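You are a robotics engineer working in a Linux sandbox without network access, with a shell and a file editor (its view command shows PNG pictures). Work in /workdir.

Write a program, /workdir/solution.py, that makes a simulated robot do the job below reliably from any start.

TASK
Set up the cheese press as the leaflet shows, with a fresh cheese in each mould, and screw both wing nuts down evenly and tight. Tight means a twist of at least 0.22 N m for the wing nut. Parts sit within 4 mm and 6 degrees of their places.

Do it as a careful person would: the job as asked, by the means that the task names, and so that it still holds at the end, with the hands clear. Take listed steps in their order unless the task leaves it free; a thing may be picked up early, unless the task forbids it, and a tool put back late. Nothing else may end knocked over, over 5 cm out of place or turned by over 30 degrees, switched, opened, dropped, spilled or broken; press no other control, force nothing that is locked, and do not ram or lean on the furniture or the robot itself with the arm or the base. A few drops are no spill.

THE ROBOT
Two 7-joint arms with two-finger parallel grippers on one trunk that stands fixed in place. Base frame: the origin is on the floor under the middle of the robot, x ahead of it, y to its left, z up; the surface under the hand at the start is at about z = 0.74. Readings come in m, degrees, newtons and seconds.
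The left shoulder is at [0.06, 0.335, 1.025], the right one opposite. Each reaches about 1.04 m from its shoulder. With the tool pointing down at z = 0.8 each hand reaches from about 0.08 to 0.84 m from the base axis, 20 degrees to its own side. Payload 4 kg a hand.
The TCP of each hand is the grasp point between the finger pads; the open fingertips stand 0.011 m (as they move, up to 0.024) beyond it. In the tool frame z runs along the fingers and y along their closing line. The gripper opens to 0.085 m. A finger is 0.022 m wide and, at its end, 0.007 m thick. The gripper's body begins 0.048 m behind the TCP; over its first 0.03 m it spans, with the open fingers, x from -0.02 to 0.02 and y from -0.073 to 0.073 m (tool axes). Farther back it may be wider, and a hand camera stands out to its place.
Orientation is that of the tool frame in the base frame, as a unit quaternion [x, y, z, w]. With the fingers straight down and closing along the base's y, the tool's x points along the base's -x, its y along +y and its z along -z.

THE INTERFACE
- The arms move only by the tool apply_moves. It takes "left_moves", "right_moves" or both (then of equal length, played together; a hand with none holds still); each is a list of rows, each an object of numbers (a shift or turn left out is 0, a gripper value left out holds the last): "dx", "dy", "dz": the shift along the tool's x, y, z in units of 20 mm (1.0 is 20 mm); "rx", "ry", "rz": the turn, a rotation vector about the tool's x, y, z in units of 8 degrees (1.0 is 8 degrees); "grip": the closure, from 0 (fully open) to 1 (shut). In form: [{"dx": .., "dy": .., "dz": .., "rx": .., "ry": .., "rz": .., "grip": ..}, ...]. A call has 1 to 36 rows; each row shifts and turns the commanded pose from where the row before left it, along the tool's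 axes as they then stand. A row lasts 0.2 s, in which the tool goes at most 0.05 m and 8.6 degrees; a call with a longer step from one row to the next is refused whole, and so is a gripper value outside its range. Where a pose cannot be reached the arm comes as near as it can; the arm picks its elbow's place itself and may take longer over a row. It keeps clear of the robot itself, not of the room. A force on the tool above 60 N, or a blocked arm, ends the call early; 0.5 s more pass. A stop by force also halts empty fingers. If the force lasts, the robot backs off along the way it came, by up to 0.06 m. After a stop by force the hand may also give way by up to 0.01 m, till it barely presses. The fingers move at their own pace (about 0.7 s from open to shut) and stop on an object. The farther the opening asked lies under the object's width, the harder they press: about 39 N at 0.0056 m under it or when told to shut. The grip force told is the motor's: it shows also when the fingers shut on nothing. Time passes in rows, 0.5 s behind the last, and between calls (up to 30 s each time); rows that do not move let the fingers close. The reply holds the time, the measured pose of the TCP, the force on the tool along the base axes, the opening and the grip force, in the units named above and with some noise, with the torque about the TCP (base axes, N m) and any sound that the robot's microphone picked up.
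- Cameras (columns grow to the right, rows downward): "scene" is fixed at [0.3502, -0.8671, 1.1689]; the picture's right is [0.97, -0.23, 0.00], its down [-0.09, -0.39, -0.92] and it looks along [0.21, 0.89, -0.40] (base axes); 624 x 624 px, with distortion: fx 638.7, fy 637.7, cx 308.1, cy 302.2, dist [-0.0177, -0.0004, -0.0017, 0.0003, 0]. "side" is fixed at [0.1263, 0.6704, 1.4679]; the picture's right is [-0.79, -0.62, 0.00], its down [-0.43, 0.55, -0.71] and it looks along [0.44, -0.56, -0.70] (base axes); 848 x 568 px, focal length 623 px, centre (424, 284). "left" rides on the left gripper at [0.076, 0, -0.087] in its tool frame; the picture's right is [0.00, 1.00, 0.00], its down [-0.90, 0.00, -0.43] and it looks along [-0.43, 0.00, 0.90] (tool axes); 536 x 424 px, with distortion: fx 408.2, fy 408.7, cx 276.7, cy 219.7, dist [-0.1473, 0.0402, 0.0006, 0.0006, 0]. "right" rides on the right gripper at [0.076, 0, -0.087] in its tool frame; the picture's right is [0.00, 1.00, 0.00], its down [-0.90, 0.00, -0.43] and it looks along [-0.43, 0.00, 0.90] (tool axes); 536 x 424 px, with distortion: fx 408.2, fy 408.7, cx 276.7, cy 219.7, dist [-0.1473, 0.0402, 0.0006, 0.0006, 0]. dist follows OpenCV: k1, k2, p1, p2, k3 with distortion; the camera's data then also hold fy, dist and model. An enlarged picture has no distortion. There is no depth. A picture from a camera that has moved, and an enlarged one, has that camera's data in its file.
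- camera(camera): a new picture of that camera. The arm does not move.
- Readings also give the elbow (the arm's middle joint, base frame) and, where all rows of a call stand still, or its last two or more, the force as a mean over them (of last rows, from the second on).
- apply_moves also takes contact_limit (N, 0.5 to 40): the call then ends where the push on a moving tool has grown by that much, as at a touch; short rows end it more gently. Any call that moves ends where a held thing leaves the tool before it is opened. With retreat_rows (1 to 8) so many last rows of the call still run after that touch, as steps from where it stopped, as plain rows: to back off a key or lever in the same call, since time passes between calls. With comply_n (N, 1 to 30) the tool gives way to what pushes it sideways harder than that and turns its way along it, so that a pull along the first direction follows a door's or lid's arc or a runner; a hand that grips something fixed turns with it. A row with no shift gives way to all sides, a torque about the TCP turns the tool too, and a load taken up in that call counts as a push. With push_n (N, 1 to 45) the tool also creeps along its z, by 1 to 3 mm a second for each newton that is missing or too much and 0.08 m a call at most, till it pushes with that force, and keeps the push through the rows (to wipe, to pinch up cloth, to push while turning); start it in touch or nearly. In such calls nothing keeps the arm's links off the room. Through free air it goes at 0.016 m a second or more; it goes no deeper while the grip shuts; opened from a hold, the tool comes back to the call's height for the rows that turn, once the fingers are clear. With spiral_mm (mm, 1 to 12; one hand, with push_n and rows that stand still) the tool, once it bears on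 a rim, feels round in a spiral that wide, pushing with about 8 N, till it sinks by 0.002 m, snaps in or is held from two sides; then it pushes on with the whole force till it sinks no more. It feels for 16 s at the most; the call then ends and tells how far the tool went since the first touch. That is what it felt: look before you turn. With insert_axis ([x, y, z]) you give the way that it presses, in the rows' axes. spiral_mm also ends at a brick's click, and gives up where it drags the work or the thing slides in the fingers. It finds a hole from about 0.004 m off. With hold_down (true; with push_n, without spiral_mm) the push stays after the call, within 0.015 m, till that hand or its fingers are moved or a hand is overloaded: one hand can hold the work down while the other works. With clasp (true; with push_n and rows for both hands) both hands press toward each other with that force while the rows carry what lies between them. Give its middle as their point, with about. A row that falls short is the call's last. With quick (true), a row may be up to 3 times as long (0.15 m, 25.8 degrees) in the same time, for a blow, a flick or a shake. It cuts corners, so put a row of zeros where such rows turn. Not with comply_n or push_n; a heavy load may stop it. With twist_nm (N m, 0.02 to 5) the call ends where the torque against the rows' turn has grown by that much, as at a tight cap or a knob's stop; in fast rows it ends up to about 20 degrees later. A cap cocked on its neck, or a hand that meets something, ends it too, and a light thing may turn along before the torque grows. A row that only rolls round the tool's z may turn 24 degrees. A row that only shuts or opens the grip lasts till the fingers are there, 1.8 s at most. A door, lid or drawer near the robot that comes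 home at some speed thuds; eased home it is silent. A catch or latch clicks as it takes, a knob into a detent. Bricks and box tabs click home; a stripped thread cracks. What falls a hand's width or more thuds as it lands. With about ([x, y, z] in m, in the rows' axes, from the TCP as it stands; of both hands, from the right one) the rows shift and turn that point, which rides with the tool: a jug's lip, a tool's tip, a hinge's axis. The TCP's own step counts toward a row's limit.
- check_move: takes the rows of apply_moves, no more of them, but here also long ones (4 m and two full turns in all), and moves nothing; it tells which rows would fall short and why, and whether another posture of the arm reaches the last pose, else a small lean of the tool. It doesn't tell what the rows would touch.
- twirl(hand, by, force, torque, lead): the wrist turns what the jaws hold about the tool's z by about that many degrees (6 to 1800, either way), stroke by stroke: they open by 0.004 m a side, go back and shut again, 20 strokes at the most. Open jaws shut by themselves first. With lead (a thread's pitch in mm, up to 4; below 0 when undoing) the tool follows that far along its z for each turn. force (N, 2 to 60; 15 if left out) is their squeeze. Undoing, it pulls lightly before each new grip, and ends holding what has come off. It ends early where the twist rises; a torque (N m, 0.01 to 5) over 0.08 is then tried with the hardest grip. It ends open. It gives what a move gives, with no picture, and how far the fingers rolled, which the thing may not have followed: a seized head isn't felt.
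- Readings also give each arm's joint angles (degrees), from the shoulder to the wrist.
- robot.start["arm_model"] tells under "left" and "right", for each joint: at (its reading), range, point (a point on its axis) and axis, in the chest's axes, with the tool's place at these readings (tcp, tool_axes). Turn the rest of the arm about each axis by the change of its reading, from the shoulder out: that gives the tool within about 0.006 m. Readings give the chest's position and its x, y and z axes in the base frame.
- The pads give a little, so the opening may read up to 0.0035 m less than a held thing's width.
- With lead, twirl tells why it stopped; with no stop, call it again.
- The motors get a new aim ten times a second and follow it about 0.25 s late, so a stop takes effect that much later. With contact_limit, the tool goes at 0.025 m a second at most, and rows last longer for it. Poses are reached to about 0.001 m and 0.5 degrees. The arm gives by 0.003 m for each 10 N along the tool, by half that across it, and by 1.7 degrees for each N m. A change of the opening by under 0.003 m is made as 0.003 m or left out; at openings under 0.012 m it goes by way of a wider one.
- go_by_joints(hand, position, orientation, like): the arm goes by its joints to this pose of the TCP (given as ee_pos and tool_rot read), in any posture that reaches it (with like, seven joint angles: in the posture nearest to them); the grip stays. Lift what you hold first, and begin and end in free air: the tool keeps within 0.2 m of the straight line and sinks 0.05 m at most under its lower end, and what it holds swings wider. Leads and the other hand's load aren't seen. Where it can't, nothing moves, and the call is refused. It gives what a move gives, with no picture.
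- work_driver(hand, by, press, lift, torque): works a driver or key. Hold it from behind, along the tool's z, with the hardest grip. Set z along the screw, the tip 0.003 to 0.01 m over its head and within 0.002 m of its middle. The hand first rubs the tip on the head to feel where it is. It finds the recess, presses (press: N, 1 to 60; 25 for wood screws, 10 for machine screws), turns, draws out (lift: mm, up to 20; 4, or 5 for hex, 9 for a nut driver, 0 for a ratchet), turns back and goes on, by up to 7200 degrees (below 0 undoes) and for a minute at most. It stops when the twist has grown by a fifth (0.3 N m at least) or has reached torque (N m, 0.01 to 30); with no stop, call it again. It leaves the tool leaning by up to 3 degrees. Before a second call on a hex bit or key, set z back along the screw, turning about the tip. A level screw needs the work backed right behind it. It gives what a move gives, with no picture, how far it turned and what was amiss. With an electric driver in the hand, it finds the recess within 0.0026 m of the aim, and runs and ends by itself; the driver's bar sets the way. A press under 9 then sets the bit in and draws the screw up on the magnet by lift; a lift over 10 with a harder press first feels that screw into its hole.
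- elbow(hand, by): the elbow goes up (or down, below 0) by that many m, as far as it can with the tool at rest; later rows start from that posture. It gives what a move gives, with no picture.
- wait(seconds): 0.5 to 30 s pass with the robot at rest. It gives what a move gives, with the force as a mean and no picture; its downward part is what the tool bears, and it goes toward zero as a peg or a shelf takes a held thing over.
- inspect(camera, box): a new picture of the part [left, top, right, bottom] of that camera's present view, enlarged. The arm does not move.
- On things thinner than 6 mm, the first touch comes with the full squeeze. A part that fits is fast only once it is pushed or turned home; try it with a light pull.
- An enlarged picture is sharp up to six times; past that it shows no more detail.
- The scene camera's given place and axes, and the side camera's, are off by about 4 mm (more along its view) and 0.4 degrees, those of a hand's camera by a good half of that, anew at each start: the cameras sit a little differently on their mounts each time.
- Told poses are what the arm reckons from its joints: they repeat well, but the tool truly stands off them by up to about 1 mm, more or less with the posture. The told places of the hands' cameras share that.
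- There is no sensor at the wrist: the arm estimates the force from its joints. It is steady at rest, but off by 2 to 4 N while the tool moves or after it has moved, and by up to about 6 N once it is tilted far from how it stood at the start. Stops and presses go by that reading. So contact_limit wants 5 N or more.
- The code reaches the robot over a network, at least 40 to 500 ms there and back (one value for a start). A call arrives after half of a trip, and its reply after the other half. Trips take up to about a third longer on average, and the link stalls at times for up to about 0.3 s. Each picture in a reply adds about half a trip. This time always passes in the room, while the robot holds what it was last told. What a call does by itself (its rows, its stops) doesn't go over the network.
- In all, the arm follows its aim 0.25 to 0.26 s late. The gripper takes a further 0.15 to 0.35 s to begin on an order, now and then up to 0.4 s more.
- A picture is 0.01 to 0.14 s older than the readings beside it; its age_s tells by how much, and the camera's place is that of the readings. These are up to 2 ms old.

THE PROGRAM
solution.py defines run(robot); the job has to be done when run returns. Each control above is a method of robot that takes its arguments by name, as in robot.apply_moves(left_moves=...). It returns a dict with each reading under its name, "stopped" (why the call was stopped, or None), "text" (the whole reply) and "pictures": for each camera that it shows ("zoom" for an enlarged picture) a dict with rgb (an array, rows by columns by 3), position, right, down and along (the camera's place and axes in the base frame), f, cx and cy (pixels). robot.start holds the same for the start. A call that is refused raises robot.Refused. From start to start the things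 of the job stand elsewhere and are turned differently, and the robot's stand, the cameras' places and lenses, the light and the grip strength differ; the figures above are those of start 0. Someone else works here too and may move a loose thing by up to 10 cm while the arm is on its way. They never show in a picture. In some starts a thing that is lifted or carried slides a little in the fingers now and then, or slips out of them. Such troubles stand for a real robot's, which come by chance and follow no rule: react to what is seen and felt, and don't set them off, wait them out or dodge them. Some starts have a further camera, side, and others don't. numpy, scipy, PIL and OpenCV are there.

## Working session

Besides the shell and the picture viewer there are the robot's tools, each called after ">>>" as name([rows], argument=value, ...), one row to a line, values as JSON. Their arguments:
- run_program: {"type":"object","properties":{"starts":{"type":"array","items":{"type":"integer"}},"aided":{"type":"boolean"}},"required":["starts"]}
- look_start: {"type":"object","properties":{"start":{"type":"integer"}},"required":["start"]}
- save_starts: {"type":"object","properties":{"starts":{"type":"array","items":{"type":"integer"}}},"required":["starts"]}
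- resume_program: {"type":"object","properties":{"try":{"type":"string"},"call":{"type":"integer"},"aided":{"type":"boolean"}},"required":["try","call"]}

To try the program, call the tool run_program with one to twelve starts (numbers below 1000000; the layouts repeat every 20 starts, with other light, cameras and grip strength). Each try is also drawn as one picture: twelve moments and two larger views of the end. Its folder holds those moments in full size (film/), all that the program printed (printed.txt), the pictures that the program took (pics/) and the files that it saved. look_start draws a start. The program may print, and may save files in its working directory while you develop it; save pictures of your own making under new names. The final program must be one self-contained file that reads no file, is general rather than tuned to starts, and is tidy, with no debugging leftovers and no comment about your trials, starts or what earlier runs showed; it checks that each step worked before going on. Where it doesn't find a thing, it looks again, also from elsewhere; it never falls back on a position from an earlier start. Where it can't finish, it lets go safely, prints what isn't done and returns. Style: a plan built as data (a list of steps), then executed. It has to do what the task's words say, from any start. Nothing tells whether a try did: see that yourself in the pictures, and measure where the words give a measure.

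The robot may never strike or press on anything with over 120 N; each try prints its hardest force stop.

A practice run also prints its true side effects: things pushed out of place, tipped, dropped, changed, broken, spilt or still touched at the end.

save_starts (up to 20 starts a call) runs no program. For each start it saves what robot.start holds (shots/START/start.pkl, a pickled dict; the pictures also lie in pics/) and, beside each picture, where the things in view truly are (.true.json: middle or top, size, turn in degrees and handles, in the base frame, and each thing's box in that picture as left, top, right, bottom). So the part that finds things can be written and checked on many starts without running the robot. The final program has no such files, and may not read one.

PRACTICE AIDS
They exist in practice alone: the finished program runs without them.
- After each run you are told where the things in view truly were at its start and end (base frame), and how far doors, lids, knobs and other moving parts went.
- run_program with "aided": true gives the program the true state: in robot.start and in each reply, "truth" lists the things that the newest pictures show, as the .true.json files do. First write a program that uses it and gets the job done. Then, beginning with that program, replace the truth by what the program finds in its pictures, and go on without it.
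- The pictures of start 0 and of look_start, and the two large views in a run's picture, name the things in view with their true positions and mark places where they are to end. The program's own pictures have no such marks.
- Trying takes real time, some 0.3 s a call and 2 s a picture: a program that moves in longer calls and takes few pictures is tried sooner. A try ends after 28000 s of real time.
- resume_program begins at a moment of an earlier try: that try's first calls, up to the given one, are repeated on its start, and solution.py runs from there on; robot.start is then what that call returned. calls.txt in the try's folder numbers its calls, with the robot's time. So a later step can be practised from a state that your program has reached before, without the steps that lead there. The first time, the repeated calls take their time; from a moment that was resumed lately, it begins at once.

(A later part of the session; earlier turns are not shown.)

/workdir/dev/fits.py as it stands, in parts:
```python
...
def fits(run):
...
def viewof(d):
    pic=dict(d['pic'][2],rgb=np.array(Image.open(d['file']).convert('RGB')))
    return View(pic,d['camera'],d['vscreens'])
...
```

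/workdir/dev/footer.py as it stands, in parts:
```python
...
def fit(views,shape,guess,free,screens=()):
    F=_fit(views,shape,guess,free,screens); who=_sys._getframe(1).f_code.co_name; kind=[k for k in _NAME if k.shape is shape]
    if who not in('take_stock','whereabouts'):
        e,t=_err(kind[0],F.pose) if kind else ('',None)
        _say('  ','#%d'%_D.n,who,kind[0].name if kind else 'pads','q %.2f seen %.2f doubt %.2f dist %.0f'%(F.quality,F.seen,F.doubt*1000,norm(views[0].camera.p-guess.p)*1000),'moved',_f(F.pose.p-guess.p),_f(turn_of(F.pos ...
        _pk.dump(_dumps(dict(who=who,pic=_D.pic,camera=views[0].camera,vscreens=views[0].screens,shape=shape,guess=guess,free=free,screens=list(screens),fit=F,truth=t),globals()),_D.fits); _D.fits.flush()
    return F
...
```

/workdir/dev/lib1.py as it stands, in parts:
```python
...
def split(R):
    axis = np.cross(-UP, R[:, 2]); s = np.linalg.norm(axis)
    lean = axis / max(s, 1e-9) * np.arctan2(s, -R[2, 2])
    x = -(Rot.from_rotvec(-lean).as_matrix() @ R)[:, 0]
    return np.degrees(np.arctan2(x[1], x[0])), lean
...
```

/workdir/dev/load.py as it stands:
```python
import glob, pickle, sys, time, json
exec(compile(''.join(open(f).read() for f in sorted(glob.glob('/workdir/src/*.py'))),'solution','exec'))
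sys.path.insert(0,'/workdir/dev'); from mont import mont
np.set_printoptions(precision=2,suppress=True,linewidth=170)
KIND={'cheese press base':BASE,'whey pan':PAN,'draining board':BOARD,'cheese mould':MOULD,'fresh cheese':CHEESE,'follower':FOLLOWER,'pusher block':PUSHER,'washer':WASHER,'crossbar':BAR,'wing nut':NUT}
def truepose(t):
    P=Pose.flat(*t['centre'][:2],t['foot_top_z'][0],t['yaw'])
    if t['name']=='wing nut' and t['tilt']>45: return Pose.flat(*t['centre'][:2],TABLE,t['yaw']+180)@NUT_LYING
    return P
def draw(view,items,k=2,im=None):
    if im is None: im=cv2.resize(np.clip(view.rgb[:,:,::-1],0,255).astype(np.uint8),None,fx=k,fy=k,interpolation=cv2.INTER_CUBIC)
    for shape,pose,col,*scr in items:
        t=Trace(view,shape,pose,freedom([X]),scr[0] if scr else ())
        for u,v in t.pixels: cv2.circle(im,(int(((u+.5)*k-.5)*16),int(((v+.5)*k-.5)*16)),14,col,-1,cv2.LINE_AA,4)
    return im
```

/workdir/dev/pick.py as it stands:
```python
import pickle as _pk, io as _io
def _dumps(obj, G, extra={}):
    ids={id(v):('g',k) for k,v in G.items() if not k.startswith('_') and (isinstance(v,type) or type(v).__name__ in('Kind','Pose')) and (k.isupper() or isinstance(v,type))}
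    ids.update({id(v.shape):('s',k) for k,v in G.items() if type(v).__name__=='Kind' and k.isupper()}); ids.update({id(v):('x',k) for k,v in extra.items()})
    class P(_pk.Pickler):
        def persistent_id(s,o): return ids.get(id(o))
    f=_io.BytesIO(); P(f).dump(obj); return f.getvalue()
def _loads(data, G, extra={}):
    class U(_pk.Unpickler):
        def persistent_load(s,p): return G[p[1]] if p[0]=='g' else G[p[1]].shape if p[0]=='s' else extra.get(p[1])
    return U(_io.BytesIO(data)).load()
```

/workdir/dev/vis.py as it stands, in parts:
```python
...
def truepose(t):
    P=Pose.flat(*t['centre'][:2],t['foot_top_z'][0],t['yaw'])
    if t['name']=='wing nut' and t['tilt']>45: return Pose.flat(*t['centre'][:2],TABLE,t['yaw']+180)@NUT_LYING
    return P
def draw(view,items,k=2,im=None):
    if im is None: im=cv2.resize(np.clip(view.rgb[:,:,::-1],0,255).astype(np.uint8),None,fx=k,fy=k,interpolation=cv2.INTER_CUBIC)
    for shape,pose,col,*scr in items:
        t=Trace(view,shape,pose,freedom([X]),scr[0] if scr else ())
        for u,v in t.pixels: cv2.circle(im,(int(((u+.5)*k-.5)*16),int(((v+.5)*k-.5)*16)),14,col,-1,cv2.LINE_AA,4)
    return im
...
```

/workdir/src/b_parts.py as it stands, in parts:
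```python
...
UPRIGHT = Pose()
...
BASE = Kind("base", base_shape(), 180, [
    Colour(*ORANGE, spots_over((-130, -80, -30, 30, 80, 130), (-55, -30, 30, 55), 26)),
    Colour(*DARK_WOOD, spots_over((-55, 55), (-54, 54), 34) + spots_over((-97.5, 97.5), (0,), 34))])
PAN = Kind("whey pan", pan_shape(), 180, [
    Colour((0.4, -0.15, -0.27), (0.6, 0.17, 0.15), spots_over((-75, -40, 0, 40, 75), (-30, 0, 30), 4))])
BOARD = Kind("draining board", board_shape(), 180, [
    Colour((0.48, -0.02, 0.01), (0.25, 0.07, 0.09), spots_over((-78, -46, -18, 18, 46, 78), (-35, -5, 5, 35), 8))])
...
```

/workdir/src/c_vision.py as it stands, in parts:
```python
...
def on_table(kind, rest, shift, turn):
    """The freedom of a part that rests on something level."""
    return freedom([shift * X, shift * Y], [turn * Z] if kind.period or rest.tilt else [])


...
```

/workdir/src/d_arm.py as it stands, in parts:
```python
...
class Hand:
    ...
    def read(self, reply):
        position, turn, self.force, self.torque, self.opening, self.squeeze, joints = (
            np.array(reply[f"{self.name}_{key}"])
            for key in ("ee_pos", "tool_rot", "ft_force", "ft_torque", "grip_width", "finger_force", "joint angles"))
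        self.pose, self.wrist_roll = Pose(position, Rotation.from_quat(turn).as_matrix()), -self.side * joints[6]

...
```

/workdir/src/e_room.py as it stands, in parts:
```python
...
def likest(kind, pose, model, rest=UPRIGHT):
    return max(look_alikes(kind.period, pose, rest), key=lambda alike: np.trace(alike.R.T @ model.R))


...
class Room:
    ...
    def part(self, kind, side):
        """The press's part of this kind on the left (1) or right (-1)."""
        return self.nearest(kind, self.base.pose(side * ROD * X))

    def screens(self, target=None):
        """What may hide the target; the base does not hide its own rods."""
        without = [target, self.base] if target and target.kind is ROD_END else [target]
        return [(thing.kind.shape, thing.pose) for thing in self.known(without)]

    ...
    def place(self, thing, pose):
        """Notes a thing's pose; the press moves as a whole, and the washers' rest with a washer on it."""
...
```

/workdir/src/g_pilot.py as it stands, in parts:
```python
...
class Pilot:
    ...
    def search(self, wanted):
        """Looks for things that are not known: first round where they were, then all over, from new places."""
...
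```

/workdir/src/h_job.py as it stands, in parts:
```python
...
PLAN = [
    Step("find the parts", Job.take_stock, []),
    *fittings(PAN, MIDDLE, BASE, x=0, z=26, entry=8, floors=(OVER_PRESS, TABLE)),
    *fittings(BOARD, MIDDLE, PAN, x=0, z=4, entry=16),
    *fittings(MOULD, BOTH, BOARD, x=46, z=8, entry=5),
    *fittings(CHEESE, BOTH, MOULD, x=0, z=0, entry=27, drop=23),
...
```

```bash
cd /workdir; python dev/qt.py $(ls runs | grep ^034) | cut -c1-250; grep -v "check_hold" runs/034_start19/log.txt | sed -n 14,60p | cut -c1-170
```

```text
034_start0
   -86.0 [100  0.00] 101° [100  0.00] 90° [100  0.00] 100° [100 r23 0.19] 60° [100 r5 0.23] 5° [100 r5 0.28] 11° [40 r36 0.47] 38° [40 r12 0.38]
   145.0 [100  0.00] 102° [100 r24 0.10] 63° [100  0.00] 100° [100  0.00] 99° [100 r19 0.02] 47° [100 r5 0.43] 0° [40 r10 0.52] 0° [40 r9 0.69]
034_start1
   -49.0 [100  0.00] 66° [100  0.00] 102° [100  0.00] 77° [100  0.00] 103° [100 r5 0.43] 5° [40  0.00] 47° [40 r16 0.54] 8° [40 r10 0.64]
   182.0 [100  0.00] 99° [100  0.00] 97° [100 r9 0.29] 18° [100  0.00] 98° [100  0.00] 69° [40 r13 -0.13] 6° [40 r10 0.49] 0° [40 r10 0.67]
034_start12
   -144.0 [100  0.00] 100° [100  0.00] 81° [100  0.00] 100° [100 r5 0.18] 7° [100  0.00] 75° [100 r5 0.24] 4° [40  0.00] 39° [40  0.00] 46° [40 r11 0.57] 1° [40 r10 0.46]
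   85.0 [100  0.00] 100° [100  0.00] 83° [100  0.00] 108° [100 r19 0.27] 45° [100 r15 0.12] 40° [100 r5 0.08] 11° [40  0.00] 39° [40 r9 0.24] 10° [40 r9 0.65] 0° [40 r10 0.71]
034_start13
   -66.0 [100  0.00] 101° [100  0.00] 90° [100  0.00] 99° [100  0.00] 79° [100 r5 0.40] 3° [100 r6 0.35] 4° [100 r6 0.53] 9° [40 r20 0.59] 19° [40 r13 0.33] 11° [40 r12 0.57]
   164.0 [100  0.00] 100° [100  0.00] 96° [100  0.00] 99° [100  0.00] 85° [100 r5 0.04] 3° [100 r15 0.13] 38° [100 r5 0.62] 0° [40 r10 0.55] 0° [40 r9 0.65] 1° [40 r11 0.68]
034_start14
   -152.0 [100  0.00] 101° [100  0.00] 85° [100  0.00] 100° [100 r29 0.18] 82° [100 r5 0.45] 4° [40 r35 0.67] 31° [40 r9 0.70]
   79.0 [100  0.00] 100° [100  0.00] 82° [100 r18 0.26] 45° [100  0.00] 104° [100 r27 0.39] 68° [40 r10 0.60] 0° [40 r9 0.72]
034_start15
   -95.0 [100  0.00] 101° [100  0.00] 99° [100  0.00] 100° [100  0.00] 93° [100 r29 -0.03] 78° [100 r5 0.65] 1° [40 r10 0.59] 0° [40 r10 0.50] 0° [40 r11 0.55]
   135.0 [100  0.00] 99° [100  0.00] 99° [100  0.00] 107° [100 r14 0.22] 32° [100 r28 0.06] 74° [100 r5 0.42] 4° [40  0.00] 34° [40 r10 0.67] 0° [40 r11 0.68]
034_start17
   -128.0 [100  0.00] 94° [100 r33 0.07] 90° [100  0.00] 90° [100 r25 0.32] 66° [40  0.00] 48° [40 r19 0.41] 20° [40 r9 0.43] 0° [40 r10 0.68] 0° [40 r10 0.41] 0° [40 r9 0.67]
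   101.0 [100  0.00] 102° [100  0.00] 90° [100  0.00] 100° [100 r10 0.26] 21° [40  0.00] 39° [40  0.00] 38° [40  0.00] 40° [40 r32 0.16] 30° [40 r10 0.61] 0° [40 r10 0.45]
034_start18
   -48.0 [100  0.00] 102° [100  0.00] 75° [100  0.00] 101° [100  0.00] 85° [100 r3 0.13] 9° [100 r4 0.35] 12° [40  0.00] 43° [40 r25 0.14] 21° [40 r10 0.34] 0° [40 r9 0.64] 0° [40 r7 1.02]
   170.0 [100  0.00] 100° [100  0.00] 78° [100  0.00] 106° [100 r27 0.45] 67° [100 r5 0.74] 0° [100 r5 0.61] 0° [40 r11 0.49] 0° [40 r10 0.60] 0° [40 r11 0.61] 0° [40 r11 0.80] 0° [40 r11 0.72]
034_start19
   -55.0 [100  0.00] 79° [100  0.00] 104° [100  0.00] 77° [100  0.00] 99° [100 r15 0.26] 43° [40 r3 0.65] 31° [40 r11 0.64]
   175.0 [100  0.00] 100° [100  0.00] 95° [100  0.00] 99° [100 r24 0.28] 62° [100 r18 0.20] 47° [40 r22 0.38] 26° [40 r36 0.53]
034_start4
   33.0 [100  0.00] 64° [100  0.00] 100° [100  0.00] 80° [100  0.00] 99° [100 r20 0.18] 55° [100 r13 0.30] 32° [40 r10 0.03] 3° [40 r10 0.70] 0° [40 r10 0.65]
   263.0 [100  0.00] 100° [100  0.00] 87° [100  0.00] 100° [100  0.00] 81° [100 r17 0.18] 42° [100 r5 0.33] 2° [40  0.00] 42° [40 r10 0.53] 5° [40 r10 0.66]
034_start6
   -9.0 [100  0.00] 94° [100  0.00] 101° [100  0.00] 77° [100  0.00] 102° [100 r5 -0.14] 8° [100 r10 0.45] 20° [100 r5 0.47] 0° [100 r5 0.41] 6° [40 r12 0.59] 3° [40 r10 0.59]
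   217.0 [100  0.00] 99° [100  0.00] 91° [100  0.00] 99° [100 r5 0.07] 6° [100  0.00] 73° [100 r17 0.05] 45° [100 r11 0.03] 26° [100 r5 0.30] 7° [40 r22 0.42] 15° [40 r11 0.40]
034_start9
   -148.0 [100  0.00] 100° [100  0.00] 89° [100  0.00] 100° [100  0.00] 75° [100 r12 0.30] 33° [40  0.00] 41° [40 r28 0.69] 24° [40 r11 0.58]
   81.0 [100  0.00] 101° [100  0.00] 100° [100  0.00] 92° [100 r21 0.26] 55° [100 r6 -0.01] 11° [40 r9 0.81] 4° [40 r14 0.62] 8° [40 r13 0.53]
45 120s    #17 examine whey pan q 0.58 seen 1.42 doubt 0.30 dist 176 moved (-0.0 0.0 -0.0) (0.0 0.0 -0.0) err(-0.3 0.4 -1.3) dyaw -0.7 tilt 0.8/0
45 120s  pick whey pan left cost 0.6 (327 132 769) yaw 90 lean 1 -> (466 43 797) yaw 88 lean 0 fine
47 129s    #18 examine whey pan q 0.70 seen 0.58 doubt 0.55 dist 200 moved (1.2 -0.3 0.8) (-0.1 0.6 0.2) err(1.0 0.2 -0.6) dyaw -0.4 tilt 0.4/0
47 129s    #18 examine whey pan q 0.71 seen 0.62 doubt 0.50 dist 199 moved (0.1 0.0 -0.1) (0.1 -0.1 -0.0) err(1.1 0.2 -0.7) dyaw -0.5 tilt 0.5/0
48 134s    feel off (-0.0 0.4 -0.4) rot (-0.3 -0.0 -0.2) F [ 0.2 -1.   0.4]
51 138s    held 0.0027 30.4
53 143s    #19 locate base q 0.52 seen 0.41 doubt 0.21 dist 308 moved (1.8 -0.8 0.0) (0.0 0.0 -0.2) err(2.3 0.9 0.5) dyaw -0.1 tilt 0.0/0
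53 143s    #19 locate base q 0.52 seen 0.41 doubt 0.21 dist 308 moved (1.9 -0.8 0.0) (0.0 0.0 -0.2) err(2.3 0.9 0.5) dyaw -0.1 tilt 0.0/0
55 146s    #20 locate base q 0.53 seen 0.32 doubt 0.22 dist 300 moved (-0.4 -0.8 0.0) (0.0 0.0 -0.3) err(1.8 0.1 0.5) dyaw -0.5 tilt 0.0/0
55 146s    #20 locate base q 0.55 seen 0.23 doubt 0.29 dist 300 moved (-0.1 7.7 0.0) (0.0 0.0 0.1) err(2.1 8.5 0.5) dyaw 0.0 tilt 0.0/0
55 146s    #20 locate base q 0.49 seen 0.72 doubt 0.16 dist 307 moved (0.3 0.7 0.0) (0.0 0.0 0.5) err(2.2 0.8 0.5) dyaw 0.1 tilt 0.0/0
57 156s    feel off (-0.0 0.2 0.9) rot (-0.1 -0.2 0.0) F [-0.1  0.  -1.1]
62 160s    #22 examine whey pan q 0.67 seen 0.46 doubt 1.23 dist 177 moved (-0.1 -0.9 -17.5) (-0.1 2.0 -0.1) err(0.1 1.0 -17.5) dyaw -0.1 tilt 2.0/0
62 160s    #22 examine whey pan q 0.63 seen 0.54 doubt 0.17 dist 177 moved (0.6 -0.4 0.0) (0.0 0.0 -0.0) err(0.4 1.4 0.0) dyaw -0.1 tilt 0.0/0
62 160s    #22 locate whey pan q 0.63 seen 0.54 doubt 0.17 dist 177 moved (0.6 -0.4 0.0) (0.0 0.0 -0.0) err(0.4 1.4 0.0) dyaw -0.1 tilt 0.0/0
62 160s DONE 1 fit the whey pan cpu 44
62 160s  pick draining board left cost 0.1 (369 -40 781) yaw 150 lean 0 -> (514 60 811) yaw 148 lean 0 fine
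64 164s    #23 locate draining board q 0.51 seen 0.75 doubt 0.13 dist 183 moved (1.5 0.7 0.0) (0.0 0.0 0.1) err(0.8 0.7 -0.5) dyaw -0.1 tilt 0.0/0
64 164s    #23 locate draining board q 0.51 seen 0.74 doubt 0.13 dist 183 moved (1.5 0.7 0.0) (0.0 0.0 0.0) err(0.8 0.6 -0.5) dyaw -0.2 tilt 0.0/0
65 169s    feel off (0.6 0.3 0.1) rot (-0.1 0.0 0.0) F [ 1.1 -0.2  1. ]
68 173s    held 0.0133 35.1
70 176s    #24 locate whey pan q 0.63 seen 0.29 doubt 0.25 dist 160 moved (-0.7 0.0 0.0) (0.0 0.0 0.1) err(-0.2 1.5 0.0) dyaw -0.0 tilt 0.0/0
72 182s    feel off (0.3 0.4 0.2) rot (-0.0 0.1 -0.1) F [ 1.5 -0.5 -0.5]
74 185s    feel off (-0.1 0.3 0.3) rot (-0.0 0.1 -0.1) F [ 0.7 -1.5 -0.6]
79 190s    #27 examine draining board q 0.54 seen 0.69 doubt 0.34 dist 172 moved (0.5 0.6 -1.4) (0.9 1.6 -0.4) err(0.5 1.1 -1.9) dyaw -0.9 tilt 1.8/0
79 190s    #27 examine draining board q 0.56 seen 0.62 doubt 0.14 dist 172 moved (1.4 0.2 0.0) (0.0 0.0 -0.1) err(1.0 0.9 -0.5) dyaw -0.5 tilt 0.0/0
79 190s    #27 locate draining board q 0.56 seen 0.62 doubt 0.14 dist 172 moved (1.4 0.1 0.0) (0.0 0.0 -0.2) err(1.0 0.9 -0.5) dyaw -0.6 tilt 0.0/0
79 190s DONE 2 fit the draining board cpu 47
79 190s  pick mould left cost 0.1 (640 269 784) yaw 180 lean 0 -> (513 15 822) yaw 117 lean 0 fine
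81 193s    #28 locate mould q 0.72 seen 0.97 doubt 0.10 dist 178 moved (-0.8 -0.6 0.0) (0.0 0.0 0.0) err(1.0 0.3 0.0) tilt 0.0/0
82 197s    feel off (-0.6 0.6 -0.1) rot (0.0 0.2 0.0) F [ 1.2 -0.5  1.3]
85 202s    held 0.0588 34.6
87 208s    #29 locate draining board q 0.54 seen 0.42 doubt 0.17 dist 180 moved (-0.0 -0.7 0.0) (0.0 0.0 -0.4) err(1.0 0.3 -0.5) dyaw -1.0 tilt 0.0/0
87 208s    #29 locate draining board q 0.54 seen 0.43 doubt 0.17 dist 180 moved (-0.0 -0.6 0.0) (0.0 0.0 -0.4) err(1.0 0.3 -0.5) dyaw -1.0 tilt 0.0/0
89 214s    feel off (0.6 0.1 0.6) rot (-0.1 0.1 0.0) F [ 0.5 -0.9  2.2]
94 219s    #31 examine mould q 0.71 seen 0.97 doubt 0.32 dist 172 moved (0.4 0.1 -0.5) (-0.2 -0.3 -0.0) err(0.4 0.4 -0.5) tilt 0.4/0
94 219s    #31 examine mould q 0.63 seen 0.97 doubt 0.11 dist 172 moved (0.3 -0.1 0.0) (0.0 0.0 0.0) err(0.5 0.1 0.0) tilt 0.0/0
94 219s    #31 locate mould q 0.63 seen 0.97 doubt 0.11 dist 172 moved (0.3 -0.1 0.0) (0.0 0.0 0.0) err(0.5 0.1 0.0) tilt 0.0/0
94 219s DONE 3 fit the right mould cpu 49
94 219s  pick mould left cost 0.8 (336 339 785) yaw 180 lean 10 -> (518 105 823) yaw 132 lean 10 fine
96 224s    #32 locate mould q 0.76 seen 0.96 doubt 0.10 dist 174 moved (-0.9 -2.2 0.0) (0.0 0.0 0.0) err(0.5 0.1 0.0) tilt 0.0/0
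97 228s    feel off (-0.2 -0.4 0.1) rot (0.4 -0.1 0.1) F [ 0.8 -0.6  0.6]
100 232s    held 0.06 34.6
102 237s    #33 locate draining board q 0.57 seen 0.37 doubt 0.25 dist 143 moved (-0.5 0.4 0.0) (0.0 0.0 0.3) err(0.4 0.7 -0.5) dyaw -0.6 tilt 0.0/0
104 243s    feel off (0.5 -0.2 0.5) rot (0.1 -0.1 0.0) F [-1.2 -0.6  1. ]
109 248s    #35 examine mould q 0.76 seen 0.94 doubt 0.32 dist 169 moved (0.4 0.2 -0.3) (-0.1 -0.3 0.0) err(0.5 0.7 -0.3) tilt 0.3/0
109 248s    #35 examine mould q 0.70 seen 0.94 doubt 0.11 dist 169 moved (0.4 0.1 0.0) (0.0 0.0 0.0) err(0.6 0.6 0.0) tilt 0.0/0
```

```bash
cd /workdir; grep -h SOUND runs/034*/log.txt | cut -c1-150 | head; cat > dev/c2.py <<'E'
exec(open('/workdir/dev/fits.py').read())
import re
for run in sys.argv[1:]:
    F=fits(run); B=[d['truth'] for d in F if d['kind'] is BASE and d['truth']]
    states=sorted(glob.glob(f'/workdir/runs/{run}/state_*.pkl'),key=lambda f:int(f.split('_')[-1][:-4]))
    log=open(f'/workdir/runs/{run}/log.txt').read().split('\n'); out=[]; n=None; k=0
    for l in log:
        m=re.search(r'#(\d+) check_hold',l)
        if m: n=int(m[1])
        m=re.search(r'DONE (\d+)',l)
        if m and 1<=int(m[1])<=10:
            i=int(m[1]); d=max([d for d in F if d['n']==n and d['who']=='check_hold'],key=lambda d:d['fit'].quality); v=viewof(d); side=PLAN[i].details[0].side
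            _,job=_loads(open(states[i],'rb').read(),globals()); room=job.room; base=room.base
            f=fit([v],BASE.shape,base.pose,on_table(BASE,UPRIGHT,.005,2),room.screens(base))
            tb=likest(BASE,truepose(B[-1]),base.pose); t=d['truth']
            meas=(d['fit'].pose.p-f.pose(side*.046*X))[:2]*1000; true=(np.array(t['centre'])-tb(side*.046*X))[:2]*1000
            out.append('%s q%.2f d%.1f (%.1f %.1f|%.1f %.1f)'%(d['kind'].name[:3],f.quality,f.doubt*1000,*meas,*true))
    print(run[9:],B[0]['centre'][:2],B[-1]['centre'][:2],*out,flush=True)
E
(python dev/c2.py 034_start{19,9,12,4,0} > /tmp/o1 & python dev/c2.py 034_start{6,13,15,17,18} > /tmp/o2; wait); cat /tmp/o1 /tmp/o2
```

```text
19 [0.512, 0.06] [0.512, 0.06] whe q0.47 d0.3 (-1.0 -1.0|2.0 0.0) dra q0.41 d0.3 (2.0 0.8|2.0 0.0) mou q0.40 d0.3 (2.7 -0.6|2.6 -0.0) mou q0.54 d0.5 (4.0 1.3|3.4 0.0) che q0.39 d0.2 (2.0 -1.4|3.6 -0.0) che q0.54 d0.3 (4.5 1.0|4.4 0.0) fol q0.42 d0.2 (3.7 -3.3|4.6 -0.0) fol q0.52 d0.4 (4.6 0.5|4.4 0.0) pus q0.47 d0.3 (3.1 -1.2|3.6 -0.0) pus q0.58 d0.3 (4.8 -0.3|5.4 -1.0)
9 [0.514, -0.035] [0.514, -0.035] whe q0.51 d0.3 (0.8 -1.0|0.0 0.0) dra q0.46 d0.3 (0.5 -1.7|-1.0 0.0) mou q0.44 d0.5 (2.5 0.8|1.4 1.7) mou q0.52 d0.4 (0.2 0.6|-0.4 0.3) che q0.42 d0.2 (3.3 0.7|2.4 1.7) che q0.44 d0.5 (0.0 -2.7|-0.4 0.3) fol q0.43 d0.2 (3.1 1.1|1.4 1.7) fol q0.48 d0.3 (-0.6 1.3|-0.4 0.3) pus q0.57 d0.3 (3.3 1.6|3.4 2.7) pus q0.49 d0.2 (0.7 0.9|1.6 1.3)
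12 [0.62, -0.03] [0.62, -0.03] whe q0.56 d0.3 (1.2 1.4|1.0 1.0) dra q0.40 d0.3 (-0.3 -0.5|0.0 1.0) mou q0.42 d0.2 (0.5 0.7|0.0 1.0) mou q0.40 d0.6 (-1.9 1.3|-1.0 0.0) che q0.49 d0.2 (-0.1 0.0|0.0 1.0) che q0.40 d0.4 (-0.9 0.8|-1.0 0.0) fol q0.48 d0.2 (-1.1 -1.0|-1.0 0.0) fol q0.48 d0.1 (0.0 0.4|0.0 0.0) pus q0.55 d0.4 (0.4 -1.8|1.0 0.0) pus q0.55 d0.2 (0.9 0.2|1.0 0.0)
4 [0.554, 0.148] [0.554, 0.148] whe q0.50 d0.3 (-0.6 -1.4|1.0 0.0) dra q0.48 d0.2 (-0.4 0.8|-1.0 0.0) mou q0.49 d0.2 (-0.3 -0.5|-1.2 -0.0) mou q0.52 d0.4 (-0.4 -0.4|-0.8 -1.0) che q0.45 d0.2 (-1.5 -0.6|-2.2 -1.0) che q0.52 d0.4 (-0.5 -1.0|-0.8 -1.0) fol q0.44 d0.2 (-0.8 -0.2|-1.2 -0.0) fol q0.52 d0.2 (-0.1 -0.9|-0.8 -1.0) pus q0.58 d0.3 (0.3 -0.1|-0.2 1.0) pus q0.47 d0.2 (-0.1 -1.2|0.2 -2.0)
0 [0.609, 0.029] [0.609, 0.029] whe q0.47 d0.3 (1.2 1.9|1.0 1.0) dra q0.41 d0.3 (-0.3 1.9|-1.0 0.0) mou q0.42 d0.3 (0.0 0.1|-0.8 1.0) mou q0.46 d0.5 (0.0 1.3|-1.2 1.0) che q0.36 d0.2 (-1.6 1.3|0.2 2.0) che q0.53 d0.3 (-0.3 0.9|-0.2 0.0) fol q0.42 d0.3 (-0.7 1.1|0.2 2.0) fol q0.52 d0.4 (1.2 -1.8|-0.2 1.0) pus q0.53 d0.3 (0.4 -0.0|0.2 1.0) pus q0.43 d0.2 (0.7 -0.6|0.8 0.0)
6 [0.549, 0.104] [0.549, 0.104] whe q0.42 d0.3 (1.3 -1.6|0.0 0.0) dra q0.45 d0.2 (1.1 1.1|0.0 0.0) mou q0.48 d0.3 (1.1 0.9|0.8 1.4) mou q0.46 d0.4 (2.5 1.7|1.2 0.6) che q0.39 d0.2 (2.0 1.5|1.8 1.4) che q0.43 d0.4 (3.1 -1.4|2.2 0.6) fol q0.41 d0.2 (0.6 0.4|0.8 1.4) fol q0.57 d0.3 (2.2 1.8|2.2 1.6) pus q0.42 d0.2 (1.2 1.8|1.8 2.4) pus q0.46 d0.4 (1.9 -0.3|1.2 1.6)
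13 [0.615, 0.049] [0.615, 0.049] whe q0.60 d0.3 (2.0 -1.8|0.0 0.0) dra q0.32 d0.3 (-1.7 1.1|-1.0 0.0) mou q0.46 d0.3 (0.3 -1.0|-1.0 -0.0) mou q0.48 d0.4 (-0.1 -0.2|-1.0 0.0) che q0.38 d0.2 (0.0 -1.2|-1.0 -0.0) che q0.44 d0.3 (-0.8 0.9|-1.0 1.0) fol q0.44 d0.1 (0.3 -2.5|-2.0 2.0) fol q0.49 d0.4 (2.3 -1.9|-1.0 0.0) pus q0.52 d0.3 (-1.7 1.5|-2.0 3.0) pus q0.44 d0.2 (-1.3 0.8|-2.0 0.0)
15 [0.57, 0.02] [0.57, 0.02] whe q0.47 d0.3 (0.2 -1.1|0.0 -1.0) dra q0.42 d0.3 (-1.0 -0.4|-1.0 -2.0) mou q0.48 d0.2 (0.8 -2.9|0.0 -2.0) mou q0.44 d0.5 (-0.2 -1.4|-1.0 -2.0) che q0.42 d0.2 (1.1 -2.9|0.0 -2.0) che q0.41 d0.4 (-1.8 -1.1|-1.0 -3.0) fol q0.41 d0.2 (0.7 -2.3|0.0 -2.0) fol q0.51 d0.4 (2.0 -4.5|0.0 -2.0) pus q0.49 d0.4 (-0.1 -3.5|0.0 -3.0) pus q0.38 d0.2 (-1.2 -2.7|0.0 -3.0)
17 [0.469, -0.013] [0.469, -0.013] whe q0.50 d0.3 (-0.5 -0.7|0.0 -1.0) dra q0.42 d0.3 (-0.0 -2.9|0.0 -3.0) mou q0.49 d0.2 (1.2 -2.4|0.8 -3.0) mou q0.55 d0.5 (-0.0 -1.6|-0.8 -3.0) che q0.46 d0.2 (0.9 -2.1|0.8 -2.0) che q0.55 d0.3 (-0.5 -0.4|-0.8 -2.0) fol q0.45 d0.1 (0.5 -2.4|0.8 -2.0) fol q0.59 d0.4 (-0.4 -1.0|-0.8 -2.0) pus q0.52 d0.4 (0.3 -3.0|1.8 -3.0) pus q0.41 d0.2 (-0.4 -3.5|0.2 -4.0)
18 [0.697, 0.06] [0.697, 0.06] whe q0.47 d0.3 (0.6 -0.5|1.0 0.0) dra q0.46 d0.3 (0.3 1.6|1.0 1.0) mou q0.43 d0.2 (1.4 0.8|1.0 1.5) mou q0.50 d0.4 (2.1 0.7|1.0 0.5) che q0.47 d0.4 (0.4 1.7|0.0 1.5) che q0.41 d0.2 (1.6 1.4|1.0 0.5) fol q0.42 d0.2 (2.0 1.9|2.0 2.5) fol q0.43 d0.2 (1.6 2.0|1.0 1.5) pus q0.57 d0.2 (2.1 1.2|2.0 1.5) pus q0.51 d0.1 (2.2 -0.7|2.0 -0.5)
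```

```bash
cd /workdir; cat > dev/c2.py <<'E'
exec(open('/workdir/dev/fits.py').read())
import re
ALL=[]
for run in sys.argv[1:]:
    F=fits(run); B=[d['truth'] for d in F if d['kind'] is BASE and d['truth']]
    states=sorted(glob.glob(f'/workdir/runs/{run}/state_*.pkl'),key=lambda f:int(f.split('_')[-1][:-4]))
    log=open(f'/workdir/runs/{run}/log.txt').read().split('\n'); out=[]; n=None; k=0
    for a,l in zip(log,log[1:]):
        m=re.search(r'#(\d+) locate',l)
        if m and 'check_hold' in a: n=int(m[1])
        m=re.search(r'DONE (\d+)',l)
        if m and 2<=int(m[1])<=10:
            i=int(m[1]); d=max([d for d in F if d['n']==n and d['who']=='locate'],key=lambda d:d['fit'].quality); v=viewof(d); seat=PLAN[i].details[0]; side=seat.side
            _,job=_loads(open(states[i-1],'rb').read(),globals()); room=job.room; base=room.base
            sup=room.part(seat.support,side); room.place(sup,d['fit'].pose)
            f=fit([v],BASE.shape,base.pose,on_table(BASE,UPRIGHT,.005,2),room.screens(base))
            tb=likest(BASE,truepose(B[-1]),base.pose); ts=likest(sup.kind,truepose(d['truth']),sup.pose)
            meas=(sup.pose(np.array(seat.at))-f.pose(side*.046*X))[:2]*1000; true=(ts(np.array(seat.at))-tb(side*.046*X))[:2]*1000
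            out.append('%s q%.2f d%.1f (%.1f %.1f|%.1f %.1f)'%(seat.kind.name[:3],f.quality,f.doubt*1000,*meas,*true)); ALL.append(meas-true)
    print(run[9:],*out,flush=True)
print(np.std(ALL,0),np.abs(ALL).max(0))
E
(python dev/c2.py 034_start{19,9,12,4,0} > /tmp/o1 & python dev/c2.py 034_start{6,13,15,17,18} > /tmp/o2; wait); cat /tmp/o1 /tmp/o2
```

```text
19 dra q0.57 d0.4 (1.5 1.3|2.0 -1.0) mou q0.38 d0.3 (1.0 -1.1|2.0 0.0) mou q0.53 d0.4 (1.2 1.6|2.0 0.0) che q0.44 d0.2 (1.9 -0.2|2.6 -0.0) che q0.51 d0.3 (3.0 1.0|3.4 0.0) fol q0.42 d0.2 (2.6 0.2|2.6 -0.0) fol q0.56 d0.3 (3.5 0.8|3.4 0.0) pus q0.43 d0.3 (3.3 -0.9|3.6 -0.0) pus q0.50 d0.2 (4.0 -0.4|4.4 0.0)
9 dra q0.53 d0.3 (-1.9 4.5|0.0 0.0) mou q0.47 d0.4 (1.2 -1.1|-0.2 0.1) mou q0.52 d0.5 (-1.0 0.9|-1.8 -0.1) che q0.46 d0.2 (2.5 1.3|2.4 1.7) che q0.48 d0.4 (-0.7 1.7|-0.4 0.3) fol q0.44 d0.2 (4.2 2.7|2.4 1.7) fol q0.53 d0.3 (-0.6 1.2|-0.4 0.3) pus q0.52 d0.2 (2.4 0.8|1.4 1.7) pus q0.63 d0.3 (-1.0 0.8|-0.4 0.3)
12 dra q0.55 d0.3 (-1.0 2.3|1.0 1.0) mou q0.45 d0.2 (1.1 -0.2|0.8 1.0) mou q0.54 d0.5 (-0.6 1.6|-0.8 1.0) che q0.48 d0.2 (-0.1 0.4|0.0 1.0) che q0.43 d0.5 (-2.0 -1.9|-2.0 0.0) fol q0.51 d0.2 (-1.0 -0.5|-1.0 0.0) fol q0.50 d0.1 (-1.6 -0.2|-2.0 0.0) pus q0.55 d0.2 (-1.0 -1.3|-1.0 0.0) pus q0.50 d0.2 (-0.0 0.5|0.0 0.0)
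4 dra q0.52 d0.4 (1.4 1.3|0.0 0.0) mou q0.42 d0.2 (-0.8 -0.1|-1.0 0.0) mou q0.45 d0.3 (-0.5 1.3|-1.0 0.0) che q0.50 d0.1 (-1.2 0.2|-1.2 -0.0) che q0.60 d0.4 (-0.4 -0.2|-0.8 -1.0) fol q0.48 d0.2 (-1.2 0.1|-1.2 -0.0) fol q0.53 d0.2 (-0.7 -0.4|-0.8 -1.0) pus q0.50 d0.2 (-0.5 -0.3|-1.2 -0.0) pus q0.59 d0.2 (-0.4 -0.9|-0.8 -1.0)
0 dra q0.45 d0.3 (-1.3 5.7|1.0 1.0) mou q0.38 d0.2 (-0.5 -0.3|-0.2 0.0) mou q0.43 d0.5 (-0.4 1.4|-1.8 -0.0) che q0.43 d0.1 (-0.8 0.4|-0.8 1.0) che q0.50 d0.3 (-0.7 1.3|-1.2 0.0) fol q0.43 d0.3 (-0.4 0.6|-0.8 1.0) fol q0.48 d0.5 (-1.7 1.8|-1.2 0.0) pus q0.45 d0.3 (0.0 1.3|0.2 2.0) pus q0.52 d0.2 (0.4 1.1|-0.2 1.0)
[0.82 1.3 ] [2.27 4.69]
6 dra q0.51 d0.3 (1.4 0.8|0.0 0.0) mou q0.45 d0.2 (0.6 -0.9|0.0 0.0) mou q0.46 d0.4 (1.6 1.0|0.0 0.0) che q0.48 d0.2 (0.6 1.0|0.8 1.4) che q0.53 d0.3 (1.8 1.7|1.2 0.6) fol q0.45 d0.2 (0.7 1.0|0.8 1.4) fol q0.53 d0.3 (1.8 1.2|1.2 0.6) pus q0.51 d0.2 (1.3 1.4|0.8 1.4) pus q0.56 d0.3 (2.1 1.7|2.2 1.6)
13 dra q0.40 d0.3 (0.5 -1.8|0.0 -1.0) mou q0.41 d0.2 (-0.5 -1.6|-1.0 0.0) mou q0.44 d0.3 (-1.3 1.3|-1.0 0.0) che q0.47 d0.1 (-0.7 -0.7|-1.0 -0.0) che q0.49 d0.3 (-0.6 0.3|-1.0 0.0) fol q0.45 d0.1 (-0.5 -0.5|-1.0 -0.0) fol q0.53 d0.3 (-0.6 1.0|-1.0 0.0) pus q0.45 d0.3 (-1.5 1.3|-2.0 2.0) pus q0.50 d0.2 (-0.6 -0.2|-1.0 0.0)
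15 dra q0.49 d0.3 (0.2 -2.2|0.0 -1.0) mou q0.42 d0.2 (0.3 -2.3|-0.2 -3.0) mou q0.47 d0.4 (-1.0 -1.4|-1.8 -3.0) che q0.45 d0.2 (-1.0 -2.9|0.0 -2.0) che q0.46 d0.4 (-0.7 -0.6|-1.0 -2.0) fol q0.42 d0.2 (0.1 -2.7|0.0 -2.0) fol q0.52 d0.4 (-0.0 -1.2|-1.0 -2.0) pus q0.48 d0.3 (-0.0 -2.0|0.0 -2.0) pus q0.42 d0.2 (-1.3 -1.6|-1.0 -2.0)
17 dra q0.45 d0.5 (-0.6 -1.6|0.0 -1.0) mou q0.51 d0.2 (0.7 -2.6|0.8 -3.0) mou q0.58 d0.5 (-0.0 -1.6|-0.8 -3.0) che q0.54 d0.1 (0.4 -2.2|0.8 -3.0) che q0.58 d0.3 (-0.6 -1.5|-0.8 -3.0) fol q0.44 d0.1 (0.4 -2.2|0.8 -3.0) fol q0.61 d0.4 (-0.3 -1.3|-0.8 -3.0) pus q0.48 d0.2 (-0.2 -1.5|0.8 -2.0) pus q0.47 d0.2 (-1.3 -1.7|-0.8 -2.0)
18 dra q0.46 d0.3 (1.4 1.1|0.0 0.0) mou q0.45 d0.2 (0.5 1.3|1.0 1.0) mou q0.48 d0.5 (1.3 1.9|1.0 1.0) che q0.53 d0.4 (1.3 1.1|1.0 1.5) che q0.43 d0.2 (2.0 0.8|2.0 0.5) fol q0.44 d0.1 (1.2 1.4|2.0 1.5) fol q0.46 d0.2 (1.2 1.3|1.0 1.5) pus q0.54 d0.2 (1.9 1.8|2.0 2.5) pus q0.54 d0.2 (2.1 3.3|2.0 2.5)
[0.57 0.82] [1.6 1.7]
```

```bash
cd /workdir; for r in runs/034_*; do echo "$r $(awk '/DONE 1 /{f=1} /DONE 2 /{f=0} f' $r/log.txt | grep 'locate whey' | sed 's/.*locate whey pan//; s/tilt.*//' | tr '\n' ';')"; done | cut -c1-420
```

```text
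runs/034_start0  q 0.70 seen 0.36 doubt 0.20 dist 166 moved (-2.5 -2.9 0.0) (0.0 0.0 0.5) err(-2.5 -1.6 0.0) dyaw 0.1 ;
runs/034_start1  q 0.67 seen 0.28 doubt 0.23 dist 161 moved (-1.8 0.4 0.0) (0.0 0.0 -0.1) err(-0.5 0.5 0.0) dyaw 0.4 ;
runs/034_start12  q 0.73 seen 0.31 doubt 0.21 dist 160 moved (-2.4 -0.4 0.0) (0.0 0.0 0.2) err(-1.4 -0.6 0.0) dyaw 0.2 ;
runs/034_start13  q 0.64 seen 0.35 doubt 0.23 dist 167 moved (-2.2 -0.4 0.0) (0.0 0.0 0.4) err(-1.8 0.9 0.0) dyaw -0.1 ;
runs/034_start14  q 0.66 seen 0.32 doubt 0.21 dist 167 moved (-3.7 -3.4 0.0) (0.0 0.0 -0.1) err(-3.9 -2.7 0.0) dyaw -0.3 ;
runs/034_start15  q 0.66 seen 0.31 doubt 0.22 dist 163 moved (-3.4 -2.8 0.0) (0.0 0.0 0.5) err(-2.6 -1.5 0.0) dyaw 0.6 ; q 0.65 seen 0.35 doubt 0.22 dist 164 moved (2.2 -0.5 0.0) (0.0 0.0 0.1) err(-0.4 -2.0 0.0) dyaw 0.8 ;
runs/034_start17  q 0.69 seen 0.25 doubt 0.26 dist 157 moved (0.4 -2.1 0.0) (0.0 0.0 0.1) err(-0.2 -2.4 0.0) dyaw -0.5 ;
runs/034_start18  q 0.62 seen 0.28 doubt 0.24 dist 165 moved (-0.5 -0.3 0.0) (0.0 0.0 0.3) err(0.0 1.9 0.0) dyaw 0.0 ;
runs/034_start19  q 0.63 seen 0.29 doubt 0.25 dist 160 moved (-0.7 0.0 0.0) (0.0 0.0 0.1) err(-0.2 1.5 0.0) dyaw -0.0 ;
runs/034_start4  q 0.67 seen 0.33 doubt 0.22 dist 162 moved (-0.5 0.1 0.0) (0.0 0.0 -0.0) err(-0.5 0.5 0.0) dyaw 0.1 ;
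runs/034_start6  q 0.70 seen 0.33 doubt 0.22 dist 163 moved (-0.4 0.2 0.0) (0.0 0.0 -0.1) err(0.4 0.5 0.0) dyaw -0.4 ;
runs/034_start9  q 0.69 seen 0.34 doubt 0.22 dist 161 moved (-1.9 0.7 0.0) (0.0 0.0 0.4) err(-1.5 0.9 0.0) dyaw 0.9 ;
```

```bash
cd /workdir; for s in 9 17; do echo "== $s"; awk '/DONE 10 /{f=1} /DONE 11 /{f=0} f' runs/034_start$s/log.txt | cut -c1-175 | awk '!(/check_hold/ && n++%2)'; done
```

```text
== 9
211 446s DONE 10 fit the left pusher block cpu 61
211 446s  pick crossbar right cost 0.7 (652 -452 765) yaw 92 lean 0 -> (518 -84 889) yaw 98 lean 0 fine
213 452s    #66 locate crossbar q 0.84 seen 0.46 doubt 0.24 dist 207 moved (-0.7 -0.3 0.0) (0.0 0.0 0.1) err(0.6 1.3 0.0) dyaw -0.1 tilt 0.0/0
214 457s    feel off (0.5 0.6 -0.7) rot (0.3 0.2 0.1) F [-0.3  0.2  0.6]
217 462s    held 0.0341 24.4
219 466s    #67 check_hold crossbar q 0.74 seen 0.26 doubt 1.15 dist 165 moved (0.0 0.3 0.2) (0.6 0.1 0.1) err(0.7 1.2 0.2) dyaw -0.0 tilt 0.4/0
219 466s    #67 locate base q 0.57 seen 0.19 doubt 0.29 dist 303 moved (3.5 0.1 0.0) (0.0 0.0 -0.4) err(0.6 0.8 0.5) dyaw 0.3 tilt 0.0/0
219 466s    #67 locate rod q 0.67 seen 1.96 doubt 0.23 dist 121 moved (0.9 -0.1 0.0) (0.0 0.0 0.0) err(2.1 0.8 -0.0)
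221 472s    stop stopped in row 9 (right hand): CONTACT F [-0.7, 0.0, -0.4] Tz 0.17
221 472s    feel off (-0.2 0.4 5.2) rot (-0.4 0.0 0.2) F [-0.7  0.  -0.4]
222 472s    #68 check_hold crossbar q 0.69 seen 0.29 doubt 1.16 dist 165 moved (0.2 0.1 -0.5) (-0.5 -0.1 -0.1) err(0.4 0.7 0.7) dyaw 0.3 tilt 1.2/2
222 472s TROUBLE Trouble the crossbar stays 6.5 mm above its place
225 481s    #69 check_hold crossbar q 0.77 seen 0.27 doubt 1.05 dist 165 moved (0.0 0.6 -0.8) (0.8 0.1 0.1) err(0.1 1.0 0.1) dyaw 0.4 tilt 1.4/2
225 481s    #69 locate base q 0.59 seen 0.24 doubt 0.24 dist 305 moved (-1.4 0.7 0.0) (0.0 0.0 -0.2) err(0.1 1.4 0.5) dyaw 0.1 tilt 0.0/0
225 481s    #69 locate rod q 0.77 seen 2.02 doubt 0.18 dist 124 moved (-0.1 -0.1 0.0) (0.0 0.0 0.0) err(-0.2 1.3 -0.0)
227 487s    feel off (-0.5 0.1 0.4) rot (-0.2 0.2 0.0) F [0.8 0.9 2. ]
228 487s    #70 check_hold crossbar q 0.74 seen 0.27 doubt 1.05 dist 165 moved (0.1 0.1 0.8) (-1.5 -0.2 0.1) err(-0.3 1.8 -1.5) dyaw 0.6 tilt 1.6/2
228 487s TROUBLE Trouble the crossbar stays 4.4 mm above its place
231 492s    #71 check_hold crossbar q 0.86 seen 0.27 doubt 0.98 dist 165 moved (0.2 -0.2 0.5) (-0.5 -0.1 0.0) err(-0.2 1.3 -0.6) dyaw 0.0 tilt 0.4/1
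231 492s    #71 locate base q 0.62 seen 0.19 doubt 0.28 dist 305 moved (-0.8 -0.1 0.0) (0.0 0.0 -0.0) err(-0.8 1.2 0.5) dyaw 0.1 tilt 0.0/0
231 492s    #71 locate rod q 0.78 seen 2.02 doubt 0.18 dist 124 moved (0.1 0.0 0.0) (0.0 0.0 0.0) err(-0.9 1.2 -0.0)
233 498s    feel off (-0.3 0.3 -0.5) rot (-0.1 -0.2 0.2) F [ 1.5  0.1 -0.2]
234 498s    #72 check_hold crossbar q 0.77 seen 0.27 doubt 1.03 dist 164 moved (-0.0 -0.0 0.2) (-0.2 -0.0 -0.0) err(-0.3 1.3 -0.5) dyaw -0.2 tilt 0.4/0
234 498s    #72 off_the_rods base q 0.50 seen 0.24 doubt 0.40 dist 289 moved (0.4 0.6 0.0) (0.0 0.0 0.1) err(-0.3 1.8 0.5) dyaw 0.2 tilt 0.0/0
235 502s    feel off (0.4 0.9 -0.1) rot (-0.1 -0.2 -0.1) F [ 0.7  0.2 -0.2]
236 502s    #73 check_hold crossbar q 0.72 seen 0.24 doubt 1.10 dist 164 moved (0.1 -0.1 0.2) (-0.0 -0.0 0.1) err(0.1 1.3 -0.1) dyaw 0.7 tilt 0.4/0
236 502s    #73 off_the_rods base q 0.50 seen 0.24 doubt 0.28 dist 265 moved (0.4 -0.1 0.0) (0.0 0.0 0.1) err(-0.3 1.1 0.5) dyaw 0.2 tilt 0.0/0
240 507s    #74 examine crossbar q 0.73 seen 0.37 doubt 1.91 dist 186 moved (0.4 -0.2 -1.1) (-0.1 -0.5 0.0) err(0.2 0.7 -1.1) dyaw 0.7 tilt 0.5/0
240 507s    #74 examine crossbar q 0.67 seen 0.37 doubt 0.25 dist 186 moved (0.3 -0.2 0.0) (0.0 0.0 0.1) err(0.2 0.7 0.0) dyaw 0.7 tilt 0.0/0
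240 507s    #74 locate crossbar q 0.67 seen 0.37 doubt 0.25 dist 186 moved (0.3 -0.2 0.0) (0.0 0.0 0.0) err(0.2 0.7 0.0) dyaw 0.7 tilt 0.0/0
== 17
202 396s DONE 10 fit the left pusher block cpu 63
202 396s  pick crossbar right cost 0.7 (592 -399 765) yaw 103 lean 0 -> (470 35 889) yaw -90 lean 0 fine
204 402s    #64 locate crossbar q 0.83 seen 0.49 doubt 0.20 dist 211 moved (0.8 2.9 0.0) (0.0 0.0 0.0) err(-1.3 -0.4 0.0) dyaw -0.3 tilt 0.0/0
205 406s    feel off (-0.3 0.1 -0.5) rot (-0.3 0.1 -0.1) F [-1.5  1.9  0.1]
208 410s    held 0.0341 30.7
210 418s    #65 check_hold crossbar q 0.78 seen 0.27 doubt 1.01 dist 169 moved (-0.1 -0.0 -0.3) (-0.4 0.0 -0.2) err(1.1 -0.9 0.9) dyaw 0.3 tilt 0.4/0
210 418s    #65 locate base q 0.55 seen 0.23 doubt 0.24 dist 306 moved (1.5 0.7 0.0) (0.0 0.0 0.0) err(1.7 -1.4 0.5) dyaw 0.6 tilt 0.0/0
210 418s    #65 locate rod q 0.69 seen 2.02 doubt 0.19 dist 124 moved (-0.3 -0.0 0.0) (0.0 0.0 0.0) err(0.1 -1.4 -0.0)
212 423s    stop stopped in row 7 (right hand): CONTACT F [-1.1, 0.5, -0.2] Tz 0.07
212 423s    feel off (0.1 -0.2 8.6) rot (-0.3 0.2 0.2) F [-1.1  0.5 -0.2]
213 423s    #66 check_hold crossbar q 0.58 seen 0.27 doubt 1.18 dist 169 moved (0.4 -0.6 0.2) (-1.1 0.0 0.2) err(1.0 -0.6 3.1) dyaw -0.0 tilt 1.5/0
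213 423s TROUBLE Trouble the crossbar stays 12.7 mm above its place
216 427s    #67 check_hold crossbar q 0.74 seen 0.27 doubt 1.13 dist 169 moved (-0.1 0.3 -0.4) (-0.4 0.0 0.0) err(0.5 -0.9 1.5) dyaw 0.4 tilt 0.4/1
216 427s    #67 locate base q 0.54 seen 0.25 doubt 0.26 dist 307 moved (-0.0 0.1 0.0) (0.0 0.0 -0.1) err(1.4 -1.3 0.5) dyaw 0.5 tilt 0.0/0
216 427s    #67 locate base q 0.54 seen 0.26 doubt 0.24 dist 307 moved (0.0 0.1 0.0) (0.0 0.0 -0.1) err(1.4 -1.3 0.5) dyaw 0.6 tilt 0.0/0
216 427s    #67 locate rod q 0.71 seen 2.02 doubt 0.19 dist 125 moved (-0.3 0.1 0.0) (0.0 0.0 0.0) err(0.0 -1.2 -0.0)
218 433s    feel off (0.1 0.1 0.8) rot (-0.8 -0.0 0.1) F [-1.5  1.5  1.2]
219 433s    #68 check_hold crossbar q 0.61 seen 0.27 doubt 1.11 dist 169 moved (-0.2 -0.4 0.6) (-1.4 -0.0 -0.2) err(0.7 -1.0 0.1) dyaw -0.2 tilt 2.3/2
219 433s TROUBLE Trouble the crossbar stays 7.6 mm above its place
222 437s    #69 check_hold crossbar q 0.82 seen 0.27 doubt 1.05 dist 169 moved (0.0 0.4 0.2) (-0.6 0.0 0.0) err(1.1 -0.5 -0.3) dyaw -0.6 tilt 0.8/0
222 437s    #69 locate base q 0.52 seen 0.26 doubt 0.26 dist 309 moved (0.3 -0.1 0.0) (0.0 0.0 0.0) err(1.4 -1.3 0.5) dyaw 0.6 tilt 0.0/0
222 437s    #69 locate base q 0.53 seen 0.26 doubt 0.26 dist 309 moved (0.3 -0.1 0.0) (0.0 0.0 0.0) err(1.4 -1.3 0.5) dyaw 0.6 tilt 0.0/0
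222 437s    #69 locate rod q 0.70 seen 2.02 doubt 0.19 dist 129 moved (-0.2 0.1 0.0) (0.0 0.0 0.0) err(0.1 -1.2 -0.0)
224 442s    feel off (-0.2 0.1 -0.1) rot (-0.0 0.2 -0.1) F [-1.   0.9 -0.3]
225 442s    #70 check_hold crossbar q 0.72 seen 0.27 doubt 1.09 dist 169 moved (-0.0 0.1 -0.1) (0.0 -0.0 -0.0) err(0.9 -0.5 -0.1) dyaw -0.1 tilt 0.2/0
225 442s    #70 off_the_rods base q 0.56 seen 0.27 doubt 0.32 dist 295 moved (0.3 -0.3 0.0) (0.0 0.0 -0.2) err(1.5 -1.6 0.5) dyaw 0.4 tilt 0.0/0
226 445s    feel off (0.2 -0.2 0.1) rot (-0.2 0.2 -0.1) F [-0.3 -0.5  0.2]
227 445s    #71 check_hold crossbar q 0.71 seen 0.23 doubt 1.14 dist 169 moved (0.1 -0.5 -0.0) (-0.2 0.0 0.1) err(0.3 -0.5 0.2) dyaw 0.1 tilt 0.5/0
227 445s    #71 off_the_rods base q 0.49 seen 0.27 doubt 0.29 dist 270 moved (0.3 -0.3 0.0) (0.0 0.0 -0.2) err(1.5 -1.6 0.5) dyaw 0.4 tilt 0.0/0
231 449s    #72 examine crossbar q 0.68 seen 0.35 doubt 2.18 dist 191 moved (1.1 -0.7 -0.3) (-0.9 -0.9 -0.1) err(1.4 -0.4 -0.3) dyaw -0.0 tilt 1.3/0
231 449s    #72 examine crossbar q 0.63 seen 0.35 doubt 0.27 dist 191 moved (0.8 -0.2 0.0) (0.0 0.0 -0.3) err(1.2 0.0 0.0) dyaw -0.1 tilt 0.0/0
231 449s    #72 locate crossbar q 0.63 seen 0.35 doubt 0.27 dist 191 moved (0.8 -0.2 0.0) (0.0 0.0 -0.3) err(1.2 0.0 0.0) dyaw -0.1 tilt 0.0/0
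```

```bash
cd /workdir; cat > dev/c3.py <<'E'
exec(open('/workdir/dev/fits.py').read())
ims=[]
for run in sys.argv[1:]:
    F=fits(run); i=[i for i,d in enumerate(F) if d['kind'] is BOARD and d['who']=='check_hold'][0]; d=[d for d in F[i:] if d['kind'] is PAN][0]
    v=viewof(d); raw=cv2.resize(np.array(Image.open(d['file']).convert('RGB'))[:,:,::-1],None,fx=1.5,fy=1.5,interpolation=cv2.INTER_CUBIC)
    ims.append(np.hstack([raw,draw(v,[(PAN.shape,d['fit'].pose,(0,255,0),d['screens'])],1.5,raw.copy())]))
cv2.imwrite('/workdir/dev/m1.png',np.vstack(ims))
E
python dev/c3.py 034_start14 034_start0
```

```text
(no output)
```

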